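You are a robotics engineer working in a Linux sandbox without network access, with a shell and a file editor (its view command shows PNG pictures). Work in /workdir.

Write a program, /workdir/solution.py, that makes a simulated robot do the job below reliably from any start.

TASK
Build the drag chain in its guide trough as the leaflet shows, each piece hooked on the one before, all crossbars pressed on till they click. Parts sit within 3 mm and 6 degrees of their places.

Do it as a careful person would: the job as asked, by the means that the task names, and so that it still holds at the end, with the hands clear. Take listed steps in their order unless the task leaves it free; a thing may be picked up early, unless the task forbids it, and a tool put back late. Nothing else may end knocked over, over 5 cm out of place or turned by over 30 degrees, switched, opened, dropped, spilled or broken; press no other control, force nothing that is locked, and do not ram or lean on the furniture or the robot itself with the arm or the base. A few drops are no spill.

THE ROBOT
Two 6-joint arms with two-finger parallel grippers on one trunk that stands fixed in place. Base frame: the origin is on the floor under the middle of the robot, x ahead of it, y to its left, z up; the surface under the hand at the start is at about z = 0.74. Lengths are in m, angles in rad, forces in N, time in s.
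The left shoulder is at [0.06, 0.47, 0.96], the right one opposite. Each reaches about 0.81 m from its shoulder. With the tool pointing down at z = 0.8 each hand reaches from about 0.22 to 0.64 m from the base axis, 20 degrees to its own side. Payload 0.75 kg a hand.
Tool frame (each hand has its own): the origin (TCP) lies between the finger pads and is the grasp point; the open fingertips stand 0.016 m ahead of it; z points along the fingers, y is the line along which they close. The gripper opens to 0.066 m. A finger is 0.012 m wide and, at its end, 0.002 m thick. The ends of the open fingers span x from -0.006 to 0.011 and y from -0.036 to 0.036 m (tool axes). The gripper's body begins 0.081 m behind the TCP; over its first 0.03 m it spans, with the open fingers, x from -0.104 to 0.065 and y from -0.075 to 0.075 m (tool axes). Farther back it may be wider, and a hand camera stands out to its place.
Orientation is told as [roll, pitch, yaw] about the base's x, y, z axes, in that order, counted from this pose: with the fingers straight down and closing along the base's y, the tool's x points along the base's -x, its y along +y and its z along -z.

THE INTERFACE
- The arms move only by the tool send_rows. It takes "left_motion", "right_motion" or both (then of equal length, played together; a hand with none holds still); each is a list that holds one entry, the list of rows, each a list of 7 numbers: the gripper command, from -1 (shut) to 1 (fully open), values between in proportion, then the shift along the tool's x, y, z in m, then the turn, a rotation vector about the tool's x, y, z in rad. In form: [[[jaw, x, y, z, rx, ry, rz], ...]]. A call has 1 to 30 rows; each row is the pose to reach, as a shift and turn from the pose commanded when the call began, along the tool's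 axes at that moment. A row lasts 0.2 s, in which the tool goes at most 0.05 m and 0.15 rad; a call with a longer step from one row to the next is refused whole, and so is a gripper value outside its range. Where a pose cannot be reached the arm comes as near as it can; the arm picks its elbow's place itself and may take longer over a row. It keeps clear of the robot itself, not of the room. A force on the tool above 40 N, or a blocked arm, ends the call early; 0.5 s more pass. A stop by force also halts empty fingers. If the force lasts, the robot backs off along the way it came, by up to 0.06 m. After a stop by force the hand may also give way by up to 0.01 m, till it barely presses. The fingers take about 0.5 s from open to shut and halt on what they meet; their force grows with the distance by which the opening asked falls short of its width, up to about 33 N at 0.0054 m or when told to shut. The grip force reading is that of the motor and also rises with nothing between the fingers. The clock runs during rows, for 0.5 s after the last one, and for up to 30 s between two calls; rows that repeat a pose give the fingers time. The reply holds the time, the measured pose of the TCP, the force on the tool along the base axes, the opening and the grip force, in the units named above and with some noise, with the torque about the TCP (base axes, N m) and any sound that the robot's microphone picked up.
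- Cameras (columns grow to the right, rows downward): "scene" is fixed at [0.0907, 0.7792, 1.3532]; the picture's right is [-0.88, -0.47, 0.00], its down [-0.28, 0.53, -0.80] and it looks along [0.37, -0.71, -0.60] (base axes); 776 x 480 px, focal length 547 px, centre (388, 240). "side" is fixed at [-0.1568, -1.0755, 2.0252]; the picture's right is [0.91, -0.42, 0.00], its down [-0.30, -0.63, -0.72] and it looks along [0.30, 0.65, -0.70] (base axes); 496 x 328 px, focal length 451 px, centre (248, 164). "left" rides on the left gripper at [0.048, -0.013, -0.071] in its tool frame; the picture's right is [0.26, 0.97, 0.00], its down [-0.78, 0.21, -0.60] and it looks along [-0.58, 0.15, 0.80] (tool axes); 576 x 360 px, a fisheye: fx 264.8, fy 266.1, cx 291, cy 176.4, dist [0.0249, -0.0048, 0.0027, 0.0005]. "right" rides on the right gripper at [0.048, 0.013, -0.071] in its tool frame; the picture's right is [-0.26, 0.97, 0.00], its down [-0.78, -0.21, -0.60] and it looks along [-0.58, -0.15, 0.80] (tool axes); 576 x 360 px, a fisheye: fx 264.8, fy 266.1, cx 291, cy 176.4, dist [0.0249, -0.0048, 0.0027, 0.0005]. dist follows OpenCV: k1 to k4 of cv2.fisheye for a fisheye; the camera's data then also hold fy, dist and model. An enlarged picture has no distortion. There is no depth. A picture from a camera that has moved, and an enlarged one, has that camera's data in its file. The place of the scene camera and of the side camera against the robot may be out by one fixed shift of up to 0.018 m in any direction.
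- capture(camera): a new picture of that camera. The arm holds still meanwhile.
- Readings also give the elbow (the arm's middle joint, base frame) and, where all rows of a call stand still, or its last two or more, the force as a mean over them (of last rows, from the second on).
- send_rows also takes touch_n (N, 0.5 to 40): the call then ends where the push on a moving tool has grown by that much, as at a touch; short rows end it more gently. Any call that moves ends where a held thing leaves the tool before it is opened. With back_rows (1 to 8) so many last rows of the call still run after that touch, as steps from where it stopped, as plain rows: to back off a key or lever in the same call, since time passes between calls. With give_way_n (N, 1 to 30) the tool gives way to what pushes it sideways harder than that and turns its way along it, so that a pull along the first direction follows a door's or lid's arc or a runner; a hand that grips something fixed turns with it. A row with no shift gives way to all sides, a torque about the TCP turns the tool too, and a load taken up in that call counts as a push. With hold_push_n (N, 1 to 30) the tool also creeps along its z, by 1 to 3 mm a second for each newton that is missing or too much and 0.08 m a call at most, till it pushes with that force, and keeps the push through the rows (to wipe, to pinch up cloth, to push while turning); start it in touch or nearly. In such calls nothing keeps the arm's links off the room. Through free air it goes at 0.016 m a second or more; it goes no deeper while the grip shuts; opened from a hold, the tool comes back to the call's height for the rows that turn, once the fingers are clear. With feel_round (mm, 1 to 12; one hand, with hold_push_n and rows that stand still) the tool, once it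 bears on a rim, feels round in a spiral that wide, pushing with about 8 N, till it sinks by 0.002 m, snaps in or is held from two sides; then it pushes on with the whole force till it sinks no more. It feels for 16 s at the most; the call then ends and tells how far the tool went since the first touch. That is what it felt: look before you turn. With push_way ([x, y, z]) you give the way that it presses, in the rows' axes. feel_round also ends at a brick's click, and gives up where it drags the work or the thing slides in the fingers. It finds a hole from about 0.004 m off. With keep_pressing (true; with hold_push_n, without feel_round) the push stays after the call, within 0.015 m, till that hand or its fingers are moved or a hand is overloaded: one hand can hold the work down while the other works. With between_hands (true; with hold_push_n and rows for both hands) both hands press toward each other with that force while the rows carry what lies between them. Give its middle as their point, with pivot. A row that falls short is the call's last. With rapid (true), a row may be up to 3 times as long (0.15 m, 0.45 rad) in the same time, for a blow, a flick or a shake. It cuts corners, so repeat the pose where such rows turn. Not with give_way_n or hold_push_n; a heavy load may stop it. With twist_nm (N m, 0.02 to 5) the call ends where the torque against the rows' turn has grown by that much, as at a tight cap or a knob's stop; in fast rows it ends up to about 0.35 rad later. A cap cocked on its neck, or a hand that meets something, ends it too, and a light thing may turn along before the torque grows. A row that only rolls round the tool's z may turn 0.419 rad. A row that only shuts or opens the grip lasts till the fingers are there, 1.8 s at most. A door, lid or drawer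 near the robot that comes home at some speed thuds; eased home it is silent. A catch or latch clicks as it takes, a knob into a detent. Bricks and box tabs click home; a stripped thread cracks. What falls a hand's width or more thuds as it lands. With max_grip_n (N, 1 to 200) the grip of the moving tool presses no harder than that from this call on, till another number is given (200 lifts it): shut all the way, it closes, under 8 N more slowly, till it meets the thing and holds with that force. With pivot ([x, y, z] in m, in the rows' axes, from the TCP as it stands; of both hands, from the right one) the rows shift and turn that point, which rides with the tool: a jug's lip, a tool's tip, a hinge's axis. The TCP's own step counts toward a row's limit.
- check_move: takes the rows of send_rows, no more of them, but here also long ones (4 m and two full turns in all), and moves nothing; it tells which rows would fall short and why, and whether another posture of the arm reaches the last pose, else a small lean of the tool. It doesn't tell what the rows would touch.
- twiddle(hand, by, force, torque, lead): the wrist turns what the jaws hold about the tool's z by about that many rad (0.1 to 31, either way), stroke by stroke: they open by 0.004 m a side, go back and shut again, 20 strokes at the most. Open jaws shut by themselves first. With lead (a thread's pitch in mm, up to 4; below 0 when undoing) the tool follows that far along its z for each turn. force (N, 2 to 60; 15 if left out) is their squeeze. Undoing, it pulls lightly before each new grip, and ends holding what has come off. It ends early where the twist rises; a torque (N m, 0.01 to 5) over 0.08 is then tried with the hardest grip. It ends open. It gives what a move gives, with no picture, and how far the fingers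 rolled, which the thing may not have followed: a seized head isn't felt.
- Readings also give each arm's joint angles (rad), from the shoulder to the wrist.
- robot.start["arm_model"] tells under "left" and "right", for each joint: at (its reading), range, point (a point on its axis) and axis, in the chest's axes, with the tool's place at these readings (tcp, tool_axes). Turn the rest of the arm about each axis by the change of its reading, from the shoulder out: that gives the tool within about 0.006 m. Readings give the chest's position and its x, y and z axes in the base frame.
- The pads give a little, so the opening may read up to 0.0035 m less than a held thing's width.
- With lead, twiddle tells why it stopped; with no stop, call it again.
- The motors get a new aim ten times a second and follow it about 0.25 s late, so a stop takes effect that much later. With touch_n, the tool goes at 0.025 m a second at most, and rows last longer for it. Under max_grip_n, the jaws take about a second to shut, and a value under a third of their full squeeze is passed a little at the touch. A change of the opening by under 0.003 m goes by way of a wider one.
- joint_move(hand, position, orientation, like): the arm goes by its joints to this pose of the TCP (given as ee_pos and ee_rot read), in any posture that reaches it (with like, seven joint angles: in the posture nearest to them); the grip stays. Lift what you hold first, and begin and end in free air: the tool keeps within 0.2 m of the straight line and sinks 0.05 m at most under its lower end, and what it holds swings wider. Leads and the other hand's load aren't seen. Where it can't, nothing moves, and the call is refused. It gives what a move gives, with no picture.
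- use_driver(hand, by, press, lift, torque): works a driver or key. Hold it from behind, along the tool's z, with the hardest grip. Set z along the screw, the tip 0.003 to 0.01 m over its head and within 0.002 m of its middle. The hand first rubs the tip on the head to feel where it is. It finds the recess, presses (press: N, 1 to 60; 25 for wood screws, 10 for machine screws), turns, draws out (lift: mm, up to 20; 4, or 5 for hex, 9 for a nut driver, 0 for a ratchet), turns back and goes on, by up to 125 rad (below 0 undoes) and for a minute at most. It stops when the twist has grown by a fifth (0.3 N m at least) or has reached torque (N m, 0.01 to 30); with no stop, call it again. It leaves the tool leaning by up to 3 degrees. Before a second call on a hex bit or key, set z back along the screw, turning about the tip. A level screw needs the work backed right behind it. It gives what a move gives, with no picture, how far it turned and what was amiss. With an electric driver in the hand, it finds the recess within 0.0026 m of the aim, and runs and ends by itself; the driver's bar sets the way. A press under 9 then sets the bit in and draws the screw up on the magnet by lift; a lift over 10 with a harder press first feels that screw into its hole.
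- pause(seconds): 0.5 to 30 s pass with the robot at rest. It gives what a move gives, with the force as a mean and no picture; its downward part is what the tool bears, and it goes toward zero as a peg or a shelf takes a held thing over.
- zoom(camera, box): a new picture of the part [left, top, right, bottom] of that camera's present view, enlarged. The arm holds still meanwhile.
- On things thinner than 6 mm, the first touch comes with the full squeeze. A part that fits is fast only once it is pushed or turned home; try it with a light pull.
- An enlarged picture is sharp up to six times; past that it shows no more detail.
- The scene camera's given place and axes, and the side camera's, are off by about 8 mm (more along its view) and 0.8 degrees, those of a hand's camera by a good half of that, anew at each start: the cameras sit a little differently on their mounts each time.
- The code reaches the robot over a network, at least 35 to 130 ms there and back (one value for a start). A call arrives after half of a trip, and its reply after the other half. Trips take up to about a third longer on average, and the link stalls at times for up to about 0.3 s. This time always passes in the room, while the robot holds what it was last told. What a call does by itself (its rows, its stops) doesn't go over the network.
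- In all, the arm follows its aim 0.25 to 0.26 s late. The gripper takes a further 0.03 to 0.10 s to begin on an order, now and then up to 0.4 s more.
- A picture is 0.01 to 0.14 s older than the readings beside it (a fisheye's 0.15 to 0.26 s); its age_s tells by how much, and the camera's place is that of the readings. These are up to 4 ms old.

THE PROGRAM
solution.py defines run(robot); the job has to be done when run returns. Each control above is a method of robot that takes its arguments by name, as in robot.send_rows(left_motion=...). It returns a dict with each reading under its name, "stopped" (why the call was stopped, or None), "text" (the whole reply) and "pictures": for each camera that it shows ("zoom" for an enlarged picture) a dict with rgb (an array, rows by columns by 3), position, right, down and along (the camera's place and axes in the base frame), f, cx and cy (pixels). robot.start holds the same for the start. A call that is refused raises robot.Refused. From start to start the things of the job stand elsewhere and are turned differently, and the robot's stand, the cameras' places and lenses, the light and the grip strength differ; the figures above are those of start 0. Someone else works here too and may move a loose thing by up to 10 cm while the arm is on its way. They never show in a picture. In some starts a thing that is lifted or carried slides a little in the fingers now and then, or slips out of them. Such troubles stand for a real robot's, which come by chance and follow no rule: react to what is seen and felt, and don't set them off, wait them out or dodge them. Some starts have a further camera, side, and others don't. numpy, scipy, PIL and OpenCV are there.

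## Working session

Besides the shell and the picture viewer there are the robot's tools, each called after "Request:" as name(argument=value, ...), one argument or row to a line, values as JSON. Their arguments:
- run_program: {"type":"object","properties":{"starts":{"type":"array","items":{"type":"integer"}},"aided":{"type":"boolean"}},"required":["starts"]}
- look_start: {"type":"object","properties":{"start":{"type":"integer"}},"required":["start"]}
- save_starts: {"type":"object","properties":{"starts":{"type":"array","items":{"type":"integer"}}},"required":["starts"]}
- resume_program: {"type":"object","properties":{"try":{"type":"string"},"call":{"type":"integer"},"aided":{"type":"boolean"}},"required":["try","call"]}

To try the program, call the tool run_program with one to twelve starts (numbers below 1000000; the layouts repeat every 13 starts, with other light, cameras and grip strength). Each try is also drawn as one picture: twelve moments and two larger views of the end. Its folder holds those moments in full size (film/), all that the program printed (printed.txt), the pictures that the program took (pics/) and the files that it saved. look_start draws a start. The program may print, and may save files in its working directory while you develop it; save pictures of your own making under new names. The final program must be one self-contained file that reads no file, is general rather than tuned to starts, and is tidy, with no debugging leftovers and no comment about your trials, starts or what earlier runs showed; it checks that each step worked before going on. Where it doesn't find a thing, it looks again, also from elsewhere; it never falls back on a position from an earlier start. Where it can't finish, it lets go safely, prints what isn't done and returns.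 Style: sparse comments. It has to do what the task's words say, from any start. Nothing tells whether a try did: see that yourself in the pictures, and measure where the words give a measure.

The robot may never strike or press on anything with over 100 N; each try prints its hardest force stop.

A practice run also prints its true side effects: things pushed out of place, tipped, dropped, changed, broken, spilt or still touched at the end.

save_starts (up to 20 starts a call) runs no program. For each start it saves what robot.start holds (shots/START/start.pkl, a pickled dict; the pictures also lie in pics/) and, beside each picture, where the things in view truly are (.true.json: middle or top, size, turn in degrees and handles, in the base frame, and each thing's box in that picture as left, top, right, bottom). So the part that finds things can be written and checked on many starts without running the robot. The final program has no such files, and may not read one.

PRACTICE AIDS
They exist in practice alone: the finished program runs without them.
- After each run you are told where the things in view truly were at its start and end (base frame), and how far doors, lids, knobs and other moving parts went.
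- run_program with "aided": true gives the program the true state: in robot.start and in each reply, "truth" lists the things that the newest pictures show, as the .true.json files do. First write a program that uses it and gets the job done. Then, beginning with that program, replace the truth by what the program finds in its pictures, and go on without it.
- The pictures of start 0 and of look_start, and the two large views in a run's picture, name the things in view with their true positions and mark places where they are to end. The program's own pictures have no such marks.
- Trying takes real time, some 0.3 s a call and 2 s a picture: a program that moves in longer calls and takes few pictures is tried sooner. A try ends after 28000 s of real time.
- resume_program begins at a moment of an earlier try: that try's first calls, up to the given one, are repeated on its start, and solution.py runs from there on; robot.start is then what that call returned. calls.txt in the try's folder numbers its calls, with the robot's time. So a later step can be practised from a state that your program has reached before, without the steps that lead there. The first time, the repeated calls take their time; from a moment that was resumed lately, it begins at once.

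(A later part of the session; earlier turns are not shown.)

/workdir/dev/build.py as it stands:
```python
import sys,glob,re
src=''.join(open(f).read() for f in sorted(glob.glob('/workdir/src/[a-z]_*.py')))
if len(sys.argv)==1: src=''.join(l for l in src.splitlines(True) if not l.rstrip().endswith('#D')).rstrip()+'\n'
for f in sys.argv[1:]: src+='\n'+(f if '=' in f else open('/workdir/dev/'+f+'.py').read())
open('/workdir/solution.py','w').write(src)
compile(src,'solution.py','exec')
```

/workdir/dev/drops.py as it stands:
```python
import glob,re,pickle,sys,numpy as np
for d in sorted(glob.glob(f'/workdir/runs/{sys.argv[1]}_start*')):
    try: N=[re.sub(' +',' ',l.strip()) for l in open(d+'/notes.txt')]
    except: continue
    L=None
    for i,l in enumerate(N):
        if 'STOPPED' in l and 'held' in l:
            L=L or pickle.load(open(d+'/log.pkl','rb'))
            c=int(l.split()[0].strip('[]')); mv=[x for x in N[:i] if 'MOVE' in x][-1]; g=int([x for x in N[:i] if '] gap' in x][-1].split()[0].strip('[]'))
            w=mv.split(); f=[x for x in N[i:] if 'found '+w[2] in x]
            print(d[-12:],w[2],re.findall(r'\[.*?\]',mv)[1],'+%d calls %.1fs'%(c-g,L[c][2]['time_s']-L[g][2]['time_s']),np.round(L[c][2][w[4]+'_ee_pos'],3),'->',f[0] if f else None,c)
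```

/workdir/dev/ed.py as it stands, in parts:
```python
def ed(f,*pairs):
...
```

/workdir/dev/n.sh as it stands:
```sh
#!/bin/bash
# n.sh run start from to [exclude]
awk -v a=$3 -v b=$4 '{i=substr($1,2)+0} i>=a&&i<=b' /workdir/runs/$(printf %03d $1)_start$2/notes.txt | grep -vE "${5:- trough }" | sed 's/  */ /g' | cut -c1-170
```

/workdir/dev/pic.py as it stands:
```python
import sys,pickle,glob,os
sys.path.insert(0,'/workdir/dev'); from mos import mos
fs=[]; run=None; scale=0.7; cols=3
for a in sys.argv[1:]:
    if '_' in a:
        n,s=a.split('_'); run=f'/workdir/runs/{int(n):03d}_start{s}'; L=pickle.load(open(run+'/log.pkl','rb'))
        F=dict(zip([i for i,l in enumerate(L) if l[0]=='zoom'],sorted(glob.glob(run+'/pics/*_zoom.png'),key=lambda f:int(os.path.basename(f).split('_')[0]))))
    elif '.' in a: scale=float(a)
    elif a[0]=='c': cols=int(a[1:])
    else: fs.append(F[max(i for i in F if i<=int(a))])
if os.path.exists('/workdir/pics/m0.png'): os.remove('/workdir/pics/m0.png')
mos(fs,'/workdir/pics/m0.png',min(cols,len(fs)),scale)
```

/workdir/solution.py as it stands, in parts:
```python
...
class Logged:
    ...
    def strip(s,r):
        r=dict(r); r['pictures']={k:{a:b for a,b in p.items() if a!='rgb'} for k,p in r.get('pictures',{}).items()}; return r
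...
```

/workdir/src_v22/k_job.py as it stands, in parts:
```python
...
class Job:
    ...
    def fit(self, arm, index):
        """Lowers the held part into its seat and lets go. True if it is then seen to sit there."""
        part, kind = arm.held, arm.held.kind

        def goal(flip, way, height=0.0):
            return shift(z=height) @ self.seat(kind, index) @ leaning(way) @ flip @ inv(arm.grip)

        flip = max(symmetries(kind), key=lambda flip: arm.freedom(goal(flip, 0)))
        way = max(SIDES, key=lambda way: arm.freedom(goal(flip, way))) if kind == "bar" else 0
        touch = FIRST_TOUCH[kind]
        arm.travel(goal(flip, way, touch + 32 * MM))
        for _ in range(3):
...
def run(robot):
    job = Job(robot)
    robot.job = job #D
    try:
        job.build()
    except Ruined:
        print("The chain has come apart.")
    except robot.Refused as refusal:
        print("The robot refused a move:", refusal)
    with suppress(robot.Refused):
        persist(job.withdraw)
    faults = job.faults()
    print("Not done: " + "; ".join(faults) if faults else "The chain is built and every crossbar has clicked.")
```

Request:
run_program(
  starts=[184,191,193,194,195,196,197,198,199,200],
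)

```text
start 184: the program ran to its end; ended at 1246 s after 797 calls; force stops 0; side effects: none; picture: runs/026_start184/film.png
truly, at the start (base frame, m): blue anchor bracket middle [0.632, 0.199, 0.765], turned 84.0 degrees; orange end bracket middle [0.601, -0.042, 0.767], turned -149.0 degrees; loose chain link middle [0.371, 0.479, 0.767], turned 113.0 degrees; loose chain link middle [0.477, 0.45, 0.767], turned -178.0 degrees; loose chain link middle [0.681, 0.377, 0.757], turned 144.0 degrees; loose chain link middle [0.649, -0.205, 0.762], turned -35.0 degrees; loose chain link middle [0.474, -0.2, 0.767], turned -156.0 degrees; loose chain link middle [0.578, -0.327, 0.763], turned 78.0 degrees; white crossbar middle [0.367, -0.11, 0.76], turned 146.0 degrees; white crossbar middle [0.307, 0.073, 0.75], turned 176.0 degrees; white crossbar middle [0.336, 0.302, 0.76], turned 40.0 degrees; white crossbar middle [0.365, 0.173, 0.76], turned -162.0 degrees; white crossbar middle [0.42, -0.076, 0.76], turned 163.0 degrees; white crossbar middle [0.351, -0.172, 0.76], turned 80.0 degrees; guide trough middle [0.482, 0.085, 0.76], turned -90.0 degrees; chain kit board middle [0.47, 0.085, 0.745], turned -90.0 degrees
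truly, at the end (base frame, m): blue anchor bracket middle [0.483, 0.258, 0.773], turned -90.0 degrees; orange end bracket middle [0.481, -0.093, 0.773], turned -90.0 degrees; loose chain link middle [0.482, 0.156, 0.773], turned -90.0 degrees; loose chain link middle [0.482, 0.206, 0.773], turned -90.0 degrees; loose chain link middle [0.481, 0.007, 0.773], turned -90.0 degrees; loose chain link middle [0.482, -0.043, 0.773], turned -90.0 degrees; loose chain link middle [0.481, 0.056, 0.773], turned -90.0 degrees; loose chain link middle [0.482, 0.106, 0.773], turned -90.0 degrees; white crossbar middle [0.481, 0.007, 0.782], turned -90.0 degrees; white crossbar middle [0.482, 0.156, 0.782], turned -90.0 degrees; white crossbar middle [0.482, 0.106, 0.782], turned -90.0 degrees; white crossbar middle [0.482, 0.206, 0.782], turned -90.0 degrees; white crossbar middle [0.482, -0.043, 0.782], turned 90.0 degrees; white crossbar middle [0.481, 0.056, 0.782], turned -91.0 degrees; short black tube middle [0.589, -0.53, 0.802], turned -90.0 degrees; green wiping cloth middle [0.458, 0.668, 0.759], its own corners [[0.433, 0.737, 0.741], [0.37, 0.657, 0.759], [0.408, 0.63, 0.759], [0.521, 0.75, 0.741]], 28% lying open
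The chain is built and every crossbar has clicked.

start 191: the program ran to its end; ended at 997 s after 680 calls; force stops 0; side effects: none; picture: runs/026_start191/film.png
truly, at the start (base frame, m): blue anchor bracket middle [0.583, 0.098, 0.767], turned 122.0 degrees; orange end bracket middle [0.591, -0.141, 0.767], turned -57.0 degrees; loose chain link middle [0.376, 0.451, 0.763], turned -43.0 degrees; loose chain link middle [0.477, 0.388, 0.767], turned -91.0 degrees; loose chain link middle [0.577, 0.281, 0.767], turned -114.0 degrees; loose chain link middle [0.329, -0.213, 0.767], turned -82.0 degrees; loose chain link middle [0.665, -0.308, 0.757], turned -90.0 degrees; loose chain link middle [0.467, -0.33, 0.767], turned 56.0 degrees; white crossbar middle [0.305, 0.172, 0.755], turned 27.0 degrees; white crossbar middle [0.304, 0.289, 0.75], turned 11.0 degrees; white crossbar middle [0.368, -0.128, 0.76], turned -150.0 degrees; white crossbar middle [0.375, 0.11, 0.76], turned 98.0 degrees; white crossbar middle [0.298, -0.051, 0.747], turned -163.0 degrees; white crossbar middle [0.296, 0.044, 0.75], turned 166.0 degrees; green wiping cloth middle [0.458, 0.618, 0.759], its own corners [[0.432, 0.687, 0.741], [0.37, 0.607, 0.759], [0.408, 0.58, 0.759], [0.52, 0.701, 0.741]], 28% lying open; chain kit board middle [0.47, 0.035, 0.745], turned -90.0 degrees
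truly, at the end (base frame, m): blue anchor bracket middle [0.481, 0.208, 0.773], turned -90.0 degrees; orange end bracket middle [0.482, -0.143, 0.773], turned -90.0 degrees; loose chain link middle [0.482, 0.106, 0.773], turned -90.0 degrees; loose chain link middle [0.481, 0.156, 0.773], turned -90.0 degrees; loose chain link middle [0.482, 0.056, 0.773], turned -90.0 degrees; loose chain link middle [0.481, -0.043, 0.773], turned -90.0 degrees; loose chain link middle [0.481, -0.093, 0.773], turned -90.0 degrees; loose chain link middle [0.482, 0.007, 0.773], turned -90.0 degrees; white crossbar middle [0.482, 0.007, 0.782], turned -90.0 degrees; white crossbar middle [0.482, 0.056, 0.782], turned -90.0 degrees; white crossbar middle [0.481, -0.043, 0.782], turned -90.0 degrees; white crossbar middle [0.481, 0.156, 0.782], turned -90.0 degrees; white crossbar middle [0.481, -0.093, 0.782], turned 90.0 degrees; white crossbar middle [0.482, 0.106, 0.782], turned -90.0 degrees; green wiping cloth middle [0.458, 0.618, 0.759], its own corners [[0.432, 0.687, 0.741], [0.37, 0.607, 0.759], [0.408, 0.58, 0.759], [0.52, 0.701, 0.741]], 28% lying open; short black tube middle [0.589, -0.58, 0.802], turned -90.0 degrees
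The chain is built and every crossbar has clicked.

start 193: the program ran to its end; ended at 937 s after 620 calls; force stops 0; side effects: none; picture: runs/026_start193/film.png
truly, at the start (base frame, m): blue anchor bracket middle [0.566, -0.048, 0.767], turned 90.0 degrees; orange end bracket middle [0.57, -0.167, 0.767], turned 81.0 degrees; loose chain link middle [0.344, 0.264, 0.767], turned 24.0 degrees; loose chain link middle [0.615, 0.165, 0.767], turned 37.0 degrees; loose chain link middle [0.539, 0.296, 0.763], turned 174.0 degrees; loose chain link middle [0.337, -0.419, 0.767], turned 30.0 degrees; loose chain link middle [0.494, -0.396, 0.767], turned 9.0 degrees; loose chain link middle [0.615, -0.44, 0.767], turned 43.0 degrees; white crossbar middle [0.327, -0.032, 0.76], turned -123.0 degrees; white crossbar middle [0.308, 0.054, 0.755], turned 56.0 degrees; white crossbar middle [0.327, -0.285, 0.76], turned -67.0 degrees; white crossbar middle [0.636, -0.318, 0.755], turned 35.0 degrees; white crossbar middle [0.4, -0.274, 0.76], turned 82.0 degrees; white crossbar middle [0.55, -0.323, 0.76], turned 29.0 degrees; guide trough middle [0.482, -0.115, 0.76], turned -90.0 degrees; chain kit board middle [0.47, -0.115, 0.745], turned -90.0 degrees
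truly, at the end (base frame, m): blue anchor bracket middle [0.481, 0.057, 0.773], turned -90.0 degrees; orange end bracket middle [0.481, -0.295, 0.773], turned -90.0 degrees; loose chain link middle [0.481, 0.006, 0.773], turned -90.0 degrees; loose chain link middle [0.481, -0.244, 0.773], turned -90.0 degrees; loose chain link middle [0.481, -0.195, 0.773], turned -90.0 degrees; loose chain link middle [0.481, -0.045, 0.773], turned -90.0 degrees; loose chain link middle [0.481, -0.095, 0.773], turned -90.0 degrees; loose chain link middle [0.481, -0.145, 0.773], turned -90.0 degrees; white crossbar middle [0.481, -0.145, 0.782], turned -90.0 degrees; white crossbar middle [0.481, 0.006, 0.782], turned -90.0 degrees; white crossbar middle [0.481, -0.195, 0.782], turned -90.0 degrees; white crossbar middle [0.481, -0.244, 0.782], turned -90.0 degrees; white crossbar middle [0.481, -0.095, 0.782], turned 90.0 degrees; white crossbar middle [0.481, -0.045, 0.782], turned -90.0 degrees; green wiping cloth middle [0.458, 0.468, 0.759], its own corners [[0.433, 0.537, 0.741], [0.37, 0.457, 0.759], [0.408, 0.43, 0.759], [0.521, 0.55, 0.741]], 28% lying open; short black tube middle [0.589, -0.73, 0.802], turned -90.0 degrees
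The chain is built and every crossbar has clicked.

start 194: the program ran to its end; ended at 1059 s after 685 calls; force stops 0; side effects: none; picture: runs/026_start194/film.png
truly, at the start (base frame, m): blue anchor bracket middle [0.58, -0.151, 0.767], turned 7.0 degrees; orange end bracket middle [0.606, -0.237, 0.767], turned -170.0 degrees; loose chain link middle [0.586, 0.099, 0.767], turned 87.0 degrees; loose chain link middle [0.483, 0.304, 0.767], turned 86.0 degrees; loose chain link middle [0.66, 0.254, 0.76], turned -58.0 degrees; loose chain link middle [0.435, -0.417, 0.767], turned -128.0 degrees; loose chain link middle [0.368, -0.271, 0.767], turned 134.0 degrees; loose chain link middle [0.639, -0.448, 0.764], turned 165.0 degrees; white crossbar middle [0.35, 0.301, 0.76], turned -179.0 degrees; white crossbar middle [0.391, 0.163, 0.76], turned -173.0 degrees; white crossbar middle [0.293, 0.114, 0.75], turned -174.0 degrees; white crossbar middle [0.384, -0.003, 0.76], turned 101.0 degrees; white crossbar middle [0.329, -0.136, 0.76], turned -132.0 degrees; white crossbar middle [0.314, -0.187, 0.755], turned -102.0 degrees; guide trough middle [0.482, -0.065, 0.76], turned -90.0 degrees; chain kit board middle [0.47, -0.065, 0.745], turned -90.0 degrees
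truly, at the end (base frame, m): blue anchor bracket middle [0.481, 0.107, 0.773], turned -90.0 degrees; orange end bracket middle [0.481, -0.244, 0.773], turned -90.0 degrees; loose chain link middle [0.48, -0.194, 0.773], turned -90.0 degrees; loose chain link middle [0.481, 0.056, 0.773], turned -90.0 degrees; loose chain link middle [0.48, -0.144, 0.773], turned -90.0 degrees; loose chain link middle [0.48, -0.094, 0.773], turned -90.0 degrees; loose chain link middle [0.48, -0.045, 0.773], turned -90.0 degrees; loose chain link middle [0.481, 0.005, 0.773], turned -90.0 degrees; white crossbar middle [0.48, -0.194, 0.782], turned -90.0 degrees; white crossbar middle [0.481, 0.056, 0.782], turned 90.0 degrees; white crossbar middle [0.48, -0.144, 0.782], turned 90.0 degrees; white crossbar middle [0.48, -0.045, 0.782], turned 90.0 degrees; white crossbar middle [0.48, -0.094, 0.782], turned 89.0 degrees; white crossbar middle [0.481, 0.005, 0.782], turned 90.0 degrees; green wiping cloth middle [0.458, 0.518, 0.759], its own corners [[0.433, 0.587, 0.741], [0.37, 0.507, 0.759], [0.408, 0.48, 0.759], [0.521, 0.6, 0.741]], 28% lying open; short black tube middle [0.589, -0.68, 0.802], turned -90.0 degrees
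The chain is built and every crossbar has clicked.

start 195: the program ran to its end; ended at 984 s after 664 calls; force stops 0; side effects: none; picture: runs/026_start195/film.png
truly, at the start (base frame, m): blue anchor bracket middle [0.542, 0.108, 0.767], turned -53.0 degrees; orange end bracket middle [0.544, -0.024, 0.767], turned -86.0 degrees; loose chain link middle [0.318, 0.312, 0.767], turned 50.0 degrees; loose chain link middle [0.448, 0.332, 0.767], turned -41.0 degrees; loose chain link middle [0.561, 0.397, 0.767], turned -126.0 degrees; loose chain link middle [0.309, -0.367, 0.764], turned -179.0 degrees; loose chain link middle [0.34, -0.186, 0.767], turned -176.0 degrees; loose chain link middle [0.467, -0.295, 0.767], turned 42.0 degrees; white crossbar middle [0.364, 0.193, 0.76], turned -164.0 degrees; white crossbar middle [0.362, 0.451, 0.75], turned -49.0 degrees; white crossbar middle [0.329, -0.088, 0.76], turned -98.0 degrees; white crossbar middle [0.274, 0.2, 0.76], turned -21.0 degrees; white crossbar middle [0.574, -0.189, 0.755], turned -93.0 degrees; white crossbar middle [0.607, -0.256, 0.747], turned -178.0 degrees; guide trough middle [0.432, 0.035, 0.76], turned -90.0 degrees; chain kit board middle [0.42, 0.035, 0.745], turned -90.0 degrees
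truly, at the end (base frame, m): blue anchor bracket middle [0.432, 0.208, 0.773], turned -90.0 degrees; orange end bracket middle [0.431, -0.145, 0.773], turned -90.0 degrees; loose chain link middle [0.431, 0.056, 0.773], turned -90.0 degrees; loose chain link middle [0.432, 0.156, 0.773], turned -90.0 degrees; loose chain link middle [0.431, 0.106, 0.773], turned -90.0 degrees; loose chain link middle [0.431, -0.094, 0.773], turned -90.0 degrees; loose chain link middle [0.431, -0.044, 0.773], turned -90.0 degrees; loose chain link middle [0.431, 0.006, 0.773], turned -90.0 degrees; white crossbar middle [0.432, 0.156, 0.782], turned 89.0 degrees; white crossbar middle [0.431, 0.056, 0.782], turned 90.0 degrees; white crossbar middle [0.431, -0.044, 0.782], turned 90.0 degrees; white crossbar middle [0.431, 0.106, 0.782], turned 90.0 degrees; white crossbar middle [0.431, 0.006, 0.782], turned -90.0 degrees; white crossbar middle [0.431, -0.094, 0.782], turned 90.0 degrees; green wiping cloth middle [0.408, 0.618, 0.759], its own corners [[0.383, 0.687, 0.741], [0.32, 0.607, 0.759], [0.358, 0.58, 0.759], [0.471, 0.7, 0.741]], 28% lying open; short black tube middle [0.539, -0.58, 0.802], turned -90.0 degrees
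The chain is built and every crossbar has clicked.

start 196: the program ran to its end; ended at 832 s after 560 calls; force stops 0; side effects: none; picture: runs/026_start196/film.png
truly, at the start (base frame, m): blue anchor bracket middle [0.606, 0.098, 0.767], turned 9.0 degrees; orange end bracket middle [0.582, -0.055, 0.767], turned -92.0 degrees; loose chain link middle [0.338, 0.403, 0.767], turned -14.0 degrees; loose chain link middle [0.47, 0.329, 0.767], turned 14.0 degrees; loose chain link middle [0.617, 0.383, 0.767], turned -113.0 degrees; loose chain link middle [0.371, -0.219, 0.767], turned 143.0 degrees; loose chain link middle [0.559, -0.388, 0.762], turned 64.0 degrees; loose chain link middle [0.627, -0.268, 0.767], turned 164.0 degrees; white crossbar middle [0.383, 0.257, 0.76], turned 11.0 degrees; white crossbar middle [0.369, 0.193, 0.76], turned 59.0 degrees; white crossbar middle [0.559, 0.225, 0.76], turned -65.0 degrees; white crossbar middle [0.397, 0.11, 0.76], turned 61.0 degrees; white crossbar middle [0.625, -0.139, 0.755], turned -89.0 degrees; white crossbar middle [0.404, -0.132, 0.76], turned -54.0 degrees; chain kit board middle [0.47, 0.035, 0.745], turned -90.0 degrees; guide trough middle [0.482, 0.035, 0.76], turned -90.0 degrees
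truly, at the end (base frame, m): blue anchor bracket middle [0.481, 0.208, 0.773], turned -90.0 degrees; orange end bracket middle [0.481, -0.142, 0.773], turned -90.0 degrees; loose chain link middle [0.481, 0.107, 0.773], turned -90.0 degrees; loose chain link middle [0.481, 0.156, 0.773], turned -90.0 degrees; loose chain link middle [0.481, 0.057, 0.773], turned -90.0 degrees; loose chain link middle [0.481, -0.043, 0.773], turned -90.0 degrees; loose chain link middle [0.481, 0.007, 0.773], turned -90.0 degrees; loose chain link middle [0.481, -0.092, 0.773], turned -90.0 degrees; white crossbar middle [0.481, 0.156, 0.782], turned -90.0 degrees; white crossbar middle [0.481, 0.007, 0.782], turned -90.0 degrees; white crossbar middle [0.481, 0.057, 0.782], turned -90.0 degrees; white crossbar middle [0.481, 0.107, 0.782], turned -90.0 degrees; white crossbar middle [0.481, -0.092, 0.782], turned 90.0 degrees; white crossbar middle [0.481, -0.042, 0.782], turned 89.0 degrees; green wiping cloth middle [0.458, 0.618, 0.759], its own corners [[0.433, 0.687, 0.741], [0.37, 0.607, 0.759], [0.408, 0.58, 0.759], [0.521, 0.7, 0.741]], 28% lying open; short black tube middle [0.589, -0.58, 0.802], turned -90.0 degrees
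The chain is built and every crossbar has clicked.

start 197: the program ran to its end; ended at 1248 s after 830 calls; force stops 0; side effects: none; picture: runs/026_start197/film.png
truly, at the start (base frame, m): blue anchor bracket middle [0.632, 0.199, 0.765], turned 84.0 degrees; orange end bracket middle [0.601, -0.042, 0.767], turned -149.0 degrees; loose chain link middle [0.371, 0.479, 0.767], turned 113.0 degrees; loose chain link middle [0.477, 0.45, 0.767], turned -178.0 degrees; loose chain link middle [0.681, 0.377, 0.757], turned 144.0 degrees; loose chain link middle [0.649, -0.205, 0.762], turned -35.0 degrees; loose chain link middle [0.474, -0.2, 0.767], turned -156.0 degrees; loose chain link middle [0.578, -0.327, 0.763], turned 78.0 degrees; white crossbar middle [0.367, -0.11, 0.76], turned 146.0 degrees; white crossbar middle [0.307, 0.073, 0.75], turned 176.0 degrees; white crossbar middle [0.336, 0.302, 0.76], turned 40.0 degrees; white crossbar middle [0.365, 0.173, 0.76], turned -162.0 degrees; white crossbar middle [0.42, -0.076, 0.76], turned 163.0 degrees; white crossbar middle [0.351, -0.172, 0.76], turned 80.0 degrees; guide trough middle [0.482, 0.085, 0.76], turned -90.0 degrees; chain kit board middle [0.47, 0.085, 0.745], turned -90.0 degrees
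truly, at the end (base frame, m): blue anchor bracket middle [0.482, 0.258, 0.773], turned -90.0 degrees; orange end bracket middle [0.481, -0.094, 0.773], turned -90.0 degrees; loose chain link middle [0.482, 0.206, 0.773], turned -90.0 degrees; loose chain link middle [0.482, 0.156, 0.773], turned -90.0 degrees; loose chain link middle [0.481, 0.007, 0.773], turned -90.0 degrees; loose chain link middle [0.481, -0.044, 0.773], turned -90.0 degrees; loose chain link middle [0.481, 0.057, 0.773], turned -90.0 degrees; loose chain link middle [0.481, 0.107, 0.773], turned -90.0 degrees; white crossbar middle [0.481, -0.044, 0.782], turned 90.0 degrees; white crossbar middle [0.481, 0.107, 0.782], turned -90.0 degrees; white crossbar middle [0.482, 0.156, 0.782], turned -90.0 degrees; white crossbar middle [0.482, 0.206, 0.782], turned -90.0 degrees; white crossbar middle [0.481, 0.007, 0.782], turned 90.0 degrees; white crossbar middle [0.481, 0.057, 0.782], turned -90.0 degrees; short black tube middle [0.589, -0.53, 0.802], turned -90.0 degrees; green wiping cloth middle [0.458, 0.668, 0.759], its own corners [[0.433, 0.737, 0.741], [0.37, 0.657, 0.759], [0.408, 0.63, 0.759], [0.521, 0.75, 0.741]], 28% lying open
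The chain is built and every crossbar has clicked.

start 198: the program ran to its end; ended at 942 s after 621 calls; force stops 0; side effects: none; picture: runs/026_start198/film.png
truly, at the start (base frame, m): blue anchor bracket middle [0.611, 0.091, 0.767], turned 99.0 degrees; orange end bracket middle [0.61, -0.13, 0.767], turned -18.0 degrees; loose chain link middle [0.345, 0.31, 0.767], turned 153.0 degrees; loose chain link middle [0.387, 0.439, 0.764], turned -142.0 degrees; loose chain link middle [0.586, 0.376, 0.767], turned 79.0 degrees; loose chain link middle [0.427, -0.287, 0.767], turned 168.0 degrees; loose chain link middle [0.669, -0.238, 0.757], turned 115.0 degrees; loose chain link middle [0.593, -0.37, 0.764], turned 107.0 degrees; white crossbar middle [0.327, -0.025, 0.76], turned -137.0 degrees; white crossbar middle [0.593, 0.296, 0.76], turned -57.0 degrees; white crossbar middle [0.563, 0.161, 0.76], turned -98.0 degrees; white crossbar middle [0.378, 0.05, 0.76], turned -71.0 degrees; white crossbar middle [0.302, 0.057, 0.75], turned 172.0 degrees; white crossbar middle [0.329, -0.207, 0.76], turned 170.0 degrees; guide trough middle [0.482, 0.035, 0.76], turned -90.0 degrees; chain kit board middle [0.47, 0.035, 0.745], turned -90.0 degrees
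truly, at the end (base frame, m): blue anchor bracket middle [0.482, 0.208, 0.773], turned -90.0 degrees; orange end bracket middle [0.482, -0.143, 0.773], turned -90.0 degrees; loose chain link middle [0.482, 0.106, 0.773], turned -90.0 degrees; loose chain link middle [0.482, 0.056, 0.773], turned -90.0 degrees; loose chain link middle [0.482, 0.156, 0.773], turned -90.0 degrees; loose chain link middle [0.482, -0.044, 0.773], turned -90.0 degrees; loose chain link middle [0.482, -0.094, 0.773], turned -90.0 degrees; loose chain link middle [0.482, 0.006, 0.773], turned -90.0 degrees; white crossbar middle [0.482, 0.006, 0.782], turned -90.0 degrees; white crossbar middle [0.482, 0.106, 0.782], turned -90.0 degrees; white crossbar middle [0.482, 0.056, 0.782], turned -90.0 degrees; white crossbar middle [0.482, 0.156, 0.782], turned -90.0 degrees; white crossbar middle [0.482, -0.094, 0.782], turned 90.0 degrees; white crossbar middle [0.482, -0.044, 0.782], turned -91.0 degrees; green wiping cloth middle [0.458, 0.618, 0.759], its own corners [[0.433, 0.687, 0.741], [0.37, 0.607, 0.759], [0.408, 0.58, 0.759], [0.521, 0.7, 0.741]], 28% lying open; short black tube middle [0.589, -0.58, 0.802], turned -90.0 degrees
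The chain is built and every crossbar has clicked.

start 199: the program ran to its end; ended at 880 s after 589 calls; force stops 0; side effects: none; picture: runs/026_start199/film.png
truly, at the start (base frame, m): blue anchor bracket middle [0.607, 0.209, 0.767], turned -100.0 degrees; orange end bracket middle [0.587, -0.149, 0.767], turned -150.0 degrees; loose chain link middle [0.373, 0.438, 0.764], turned 130.0 degrees; loose chain link middle [0.675, 0.348, 0.757], turned 4.0 degrees; loose chain link middle [0.492, 0.454, 0.762], turned -108.0 degrees; loose chain link middle [0.382, -0.174, 0.767], turned -53.0 degrees; loose chain link middle [0.475, -0.28, 0.767], turned 86.0 degrees; loose chain link middle [0.662, -0.293, 0.76], turned -46.0 degrees; white crossbar middle [0.392, 0.273, 0.76], turned -56.0 degrees; white crossbar middle [0.299, 0.136, 0.75], turned 171.0 degrees; white crossbar middle [0.352, 0.167, 0.76], turned -132.0 degrees; white crossbar middle [0.578, -0.006, 0.76], turned 40.0 degrees; white crossbar middle [0.349, -0.027, 0.76], turned -36.0 degrees; white crossbar middle [0.318, 0.026, 0.755], turned 79.0 degrees; guide trough middle [0.482, 0.035, 0.76], turned -90.0 degrees; chain kit board middle [0.47, 0.035, 0.745], turned -90.0 degrees
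truly, at the end (base frame, m): blue anchor bracket middle [0.482, 0.208, 0.773], turned -90.0 degrees; orange end bracket middle [0.481, -0.143, 0.773], turned -90.0 degrees; loose chain link middle [0.481, 0.106, 0.773], turned -90.0 degrees; loose chain link middle [0.481, 0.056, 0.773], turned -90.0 degrees; loose chain link middle [0.482, 0.156, 0.773], turned -90.0 degrees; loose chain link middle [0.481, -0.043, 0.773], turned -90.0 degrees; loose chain link middle [0.481, 0.007, 0.773], turned -90.0 degrees; loose chain link middle [0.481, -0.093, 0.773], turned -90.0 degrees; white crossbar middle [0.481, 0.106, 0.782], turned -90.0 degrees; white crossbar middle [0.481, -0.093, 0.782], turned 90.0 degrees; white crossbar middle [0.482, 0.156, 0.782], turned -91.0 degrees; white crossbar middle [0.481, 0.007, 0.782], turned 90.0 degrees; white crossbar middle [0.481, -0.043, 0.782], turned -90.0 degrees; white crossbar middle [0.481, 0.056, 0.782], turned -90.0 degrees; green wiping cloth middle [0.458, 0.618, 0.759], its own corners [[0.433, 0.687, 0.741], [0.37, 0.607, 0.759], [0.408, 0.58, 0.759], [0.521, 0.7, 0.741]], 28% lying open; short black tube middle [0.589, -0.58, 0.802], turned -90.0 degrees
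The chain is built and every crossbar has clicked.

start 200: the program ran to its end; ended at 887 s after 606 calls; force stops 0; side effects: none; picture: runs/026_start200/film.png
truly, at the start (base frame, m): blue anchor bracket middle [0.324, -0.076, 0.767], turned 1.0 degrees; orange end bracket middle [0.6, -0.112, 0.767], turned -77.0 degrees; loose chain link middle [0.336, 0.201, 0.767], turned 6.0 degrees; loose chain link middle [0.335, 0.313, 0.767], turned -14.0 degrees; loose chain link middle [0.627, 0.263, 0.767], turned -140.0 degrees; loose chain link middle [0.341, -0.316, 0.767], turned -169.0 degrees; loose chain link middle [0.348, -0.426, 0.767], turned -145.0 degrees; loose chain link middle [0.55, -0.478, 0.762], turned -54.0 degrees; white crossbar middle [0.302, -0.216, 0.75], turned 17.0 degrees; white crossbar middle [0.516, 0.244, 0.76], turned -168.0 degrees; white crossbar middle [0.402, -0.138, 0.76], turned 4.0 degrees; white crossbar middle [0.296, 0.089, 0.75], turned -174.0 degrees; white crossbar middle [0.602, -0.206, 0.76], turned -118.0 degrees; white crossbar middle [0.447, -0.472, 0.747], turned -89.0 degrees; guide trough middle [0.482, -0.065, 0.76], turned -90.0 degrees; chain kit board middle [0.47, -0.065, 0.745], turned -90.0 degrees
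truly, at the end (base frame, m): blue anchor bracket middle [0.481, 0.108, 0.773], turned -90.0 degrees; orange end bracket middle [0.481, -0.242, 0.773], turned -90.0 degrees; loose chain link middle [0.481, 0.057, 0.773], turned -90.0 degrees; loose chain link middle [0.481, -0.142, 0.773], turned -90.0 degrees; loose chain link middle [0.481, -0.191, 0.773], turned -90.0 degrees; loose chain link middle [0.481, -0.042, 0.773], turned -90.0 degrees; loose chain link middle [0.481, -0.092, 0.773], turned -90.0 degrees; loose chain link middle [0.481, 0.007, 0.773], turned -90.0 degrees; white crossbar middle [0.481, -0.092, 0.782], turned 89.0 degrees; white crossbar middle [0.481, 0.057, 0.782], turned -90.0 degrees; white crossbar middle [0.481, -0.042, 0.782], turned 90.0 degrees; white crossbar middle [0.481, 0.007, 0.782], turned 90.0 degrees; white crossbar middle [0.481, -0.142, 0.782], turned -90.0 degrees; white crossbar middle [0.481, -0.191, 0.782], turned -90.0 degrees; green wiping cloth middle [0.458, 0.518, 0.759], its own corners [[0.433, 0.587, 0.741], [0.37, 0.507, 0.759], [0.408, 0.48, 0.759], [0.521, 0.6, 0.741]], 28% lying open; short black tube middle [0.589, -0.68, 0.802], turned -90.0 degrees
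The chain is built and every crossbar has clicked.
```

```bash
cd /workdir; python3 dev/odd.py 26 2>&1 | cut -c1-420; python3 dev/drops.py '026' | cut -c1-150
```

```text
184 moves23 0.91 0.93 0.67 45:LOST-bar SEARCH*6 197:DROP SEARCH*16 238:RUMMAGE 238:refit 184link:FAILED 296:LOST-bar 296:SEARCH 529:DROP 530:SEARCH 517bar:FAILED 630:LOST-bar 630:SEARCH 625bar:FAILED 667:stirs4x1 679:slid(-2,-0,-8°) 727:stirs0x2 S2.9 S0.8 cpu358
191 moves21 0.91 0.88 0.67 33:LOST-bar 105:DROP 105:HEARD-thud 106:SEARCH 93link:FAILED 119:slid(13,17,21°) 382:refit 523:refit 550:refit 606:slid(-1,-4,-15°) 628:slid(4,7,1°) S2.9 S1.3 cpu360
193 moves18 0.9 0.9 0.67 S2.5 617:doubt-bar1 S1.2 cpu358
194 moves18 0.87 0.92 0.6 439:HEARD-pop 443:PRESS S1.8 S1.9 S1.3 cpu358
195 moves19 0.85 0.84 0.66 64:stirs3x1 106:slid(6,12,12°) 226:LOST-bar 226:LOST-bar 254:SEARCH 259:LOST-bar 288:SEARCH 456:DROP 457:SEARCH 442bar:FAILED 493:refit S2.4 S1.8 S1.6 cpu360
196 moves15 0.94 0.94 0.55 33:refit S2.6 S-0.9 cpu369
197 moves25 0.88 0.89 0.66 33:refit 85:stirs3x1 97:DROP 97:HEARD-thud 98:SEARCH 85link:FAILED 340:LOST-link 340:SEARCH 326link:FAILED 357:load0.26 359:load0.19 365:LOST-link 550:slid(1,-0,7°) 608:slid(-3,-4,-16°) 659:slid(9,-7,18°) 670:stirs3x1 688:slid(-1,-2,-7°) S2.5 S1.6 S1.0 cpu360
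198 moves17 0.92 0.91 0.65 185:stirs3x1 524:slid(-2,-1,-10°) 561:slid(3,-1,7°) S2.2 S0.8 cpu360
199 moves18 0.92 0.94 0.63 33:refit 214:LOST-link 212link:FAILED 505:refit 539:refit S2.7 S1.0 cpu316
200 moves18 0.85 0.84 0.64 50:LOST-bar 62:SEARCH 65:refit S-1.5 cpu360
026_start184 link [355.1 13.9 767.4] +3 calls 4.7s [0.484 0.115 0.857] -> None 197
026_start184 bar [336.9 304.5 761.7] +3 calls 5.4s [0.412 0.227 0.867] -> [532] found bar [383.8 267.6 760.7] 0.65 529
026_start191 link [579.0 283.2 768.3] +3 calls 4.4s [0.496 0.13  0.866] -> [108] found link [563.7 265.2 767.1] 0.64 105
026_start195 bar [329.1 -87.5 761.9] +3 calls 4.2s [ 0.354 -0.083  0.868] -> [459] found bar [327.4 -91.0 760.6] 0.69 456
026_start197 link [475.8 453.6 767.5] +3 calls 4.8s [0.498 0.314 0.863] -> [100] found link [489.2 391.4 767.1] 0.67 97
```

```bash
cd /workdir && bash dev/n.sh 26 197 326 368 "sink|trough" | cut -c1-120; python3 dev/pic.py 26_197 331 340 357 359 365 0.5
```

```text
[326] FITTED link 5 [0.6 0.1 0.8 -0.3 -0.1 -0.1] [251.7 1.0 0.8] 0
[326] MOVE link 6 right 12.0 [648.5 -201.9 763.2] [-5 0 17] w56 f[0.0 0.0 180.0] p30 y7 r-14
[330] hover loose [-0.1 -0.1 -0.0 -0.0 -0.0 0.0] [-3.3 1.9 3.3 0.5 0.1 0.2]
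[332] hover loose [-0.1 -0.1 0.0 -0.0 -0.0 0.0] [-1.9 0.5 5.3 0.4 -0.3 -0.1]
[336] at 1.6 [-1.3 0.1 -0.9 -0.2 0.1 -0.1]
[337] gap 0.0644 [-0.2 0.2 1.3]
[339] release link loose [0.1 0.2 0.1] [-7.6 6.7 -37.9]
[340] LOST link [648.4 -202.0 763.2]
[340] SEARCH ['link'] 0.65 -0.2
[342] found link [651.1 -210.8 761.7] 0.65
[342] MOVE link 6 right 13.2 [651.1 -210.9 761.8] [-5 0 17] w56 f[0.0 0.0 180.0] p20 y7 r-14
[344] hover loose [-0.9 -0.3 0.9 -0.4 0.5 -0.1] [1.0 0.4 2.6 -0.3 0.2 -0.4]
[346] hover loose [-0.9 -0.4 1.0 -0.5 0.7 -0.1] [0.2 -1.2 -1.4 -0.4 0.4 0.1]
[354] at 0.9 [0.2 0.2 0.9 -0.4 0.7 0.2]
[355] gap 0.0559 [-1.4 -0.7 1.4]
[357] slid? 0.26 0.3 [7.6 0.5 11.1 7.9 21.4 -6.4]
[357] load 0.26 [-0.2 -1.5 -2.4 7.9 -3.6 -1.0] 0.0559
[357] put down [473.3 -196.5 750.0]
[359] slid? 0.19 0.28 [-5.0 1.8 9.8 5.7 -2.5 -2.5]
[359] load 0.19 [-1.4 -0.2 -3.7 1.0 -2.3 0.4] 0.0559
[364] release link loose [-0.2 -0.2 0.2] [1.8 3.6 -44.2]
[365] LOST link [471.9 -198.3 771.9]
[365] found link [473.0 -211.7 767.4] 0.69
[365] PARKED loose [-0.3 -15.1 0.4 0.0 -0.1 8.3]
[365] MOVE link 6 right 1.1 [472.9 -211.6 767.4] [-5 0 17] w56 f[0.0 0.0 0.0] p20 y0 r0
[368] hover loose [0.1 0.1 -0.0 0.0 0.1 0.0] [2.3 -1.6 0.1 -0.6 0.1 0.0]
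```

View /workdir/pics/m0.png

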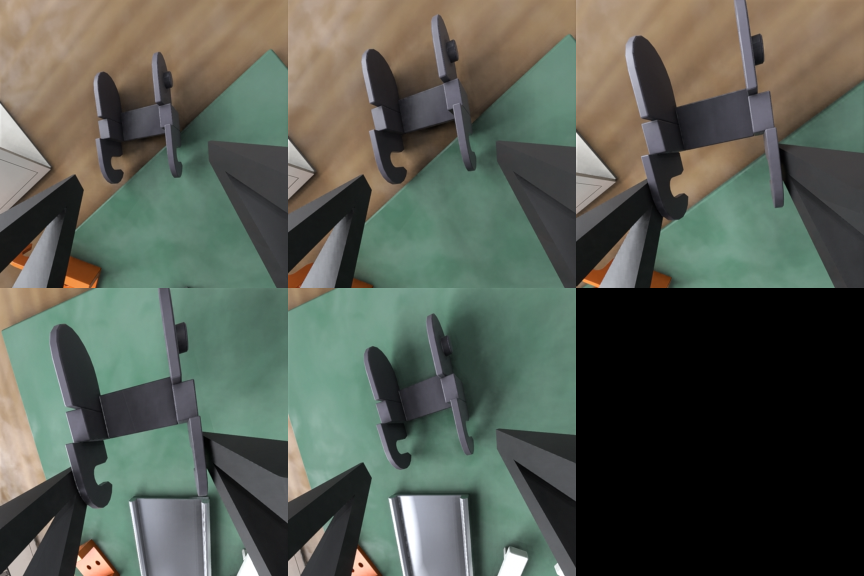

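```bash
cd /workdir && python3 dev/build.py && python3 - <<'E'
import ast,re,collections
s=open('/workdir/solution.py').read(); t=ast.parse(s)
words=collections.Counter(re.findall(r'[A-Za-z_]\w*',s))
names=set()
for n in ast.walk(t):
    if isinstance(n,(ast.FunctionDef,ast.ClassDef)): names.add(n.name)
    if isinstance(n,ast.Name) and isinstance(n.ctx,ast.Store): names.add(n.id)
    if isinstance(n,ast.Attribute) and isinstance(n.ctx,ast.Store): names.add(n.attr)
    if isinstance(n,ast.alias): names.add((n.asname or n.name))
    if isinstance(n,ast.arg): names.add(n.arg)
print('once:',[n for n in names if words[n]==1])
for f in ast.walk(t):
    if isinstance(f,ast.FunctionDef):
        st={n.id for n in ast.walk(f) if isinstance(n,ast.Name) and isinstance(n.ctx,ast.Store)}|{a.arg for a in f.args.args}
        ld={n.id for n in ast.walk(f) if isinstance(n,ast.Name) and isinstance(n.ctx,ast.Load)}
        u=st-ld-{'_','self'}
        if u: print(f.name,u)
attrs_st={n.attr for n in ast.walk(t) if isinstance(n,ast.Attribute) and isinstance(n.ctx,ast.Store)}
attrs_ld={n.attr for n in ast.walk(t) if isinstance(n,ast.Attribute) and isinstance(n.ctx,ast.Load)}
print('attr never read',attrs_st-attrs_ld)
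print([ (i+1,l.strip()) for i,l in enumerate(s.splitlines()) if '#' in l and '-----' not in l])
print('blank runs',[m.start() for m in re.finditer(r'\n\n\n\n',s)])
print(re.findall(r'open\(|truth|dbg|pickle',s))
E
awk 'length>120' solution.py | wc -l; tail -16 solution.py
```

```text
once: []
outline {'every'}
fit {'part'}
attr never read set()
[(188, '# Chain pieces: x runs from the hooks to the studs, z up from the underside.'), (761, 'self.rise()  # Fingers that have shut inside a piece would catch it as they open.'), (1349, '# A part let go at a slant falls back on its underside, which also rights one that has tumbled.')]
blank runs []
[]
0
    view.block(view.blockers + [(shape, back @ arm.grip, 0.5 * MM)])
    return merit > 0.35


def run(robot):
    job = Job(robot)
    try:
        job.build()
    except Ruined:
        print("The chain has come apart.")
    except robot.Refused as refusal:
        print("The robot refused a move:", refusal)
    with suppress(robot.Refused):
        persist(job.withdraw)
    faults = job.faults()
    print("Not done: " + "; ".join(faults) if faults else "The chain is built and every crossbar has clicked.")
```

```bash
cd /workdir && python3 - <<'E'
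exec(open('/workdir/dev/ed.py').read())
ed('k_job.py','        part, kind = arm.held, arm.held.kind\n','        kind = arm.held.kind\n',
'''    robot.job = job #D
    try:''','''    robot.job = job #D
    dead_ends = (robot.Refused, LookupError, ValueError, cv2.error)
    try:''',
'''    except robot.Refused as refusal:
        print("The robot refused a move:", refusal)
    with suppress(robot.Refused):''','''    except dead_ends as error:
        print("Can't go on:", repr(error))
    with suppress(*dead_ends):''')
E
python3 dev/build.py && cp -r src src_v23 && cp solution.py dev/final_v23.py && python3 -c "import solution"
```

```text
(no output)
```

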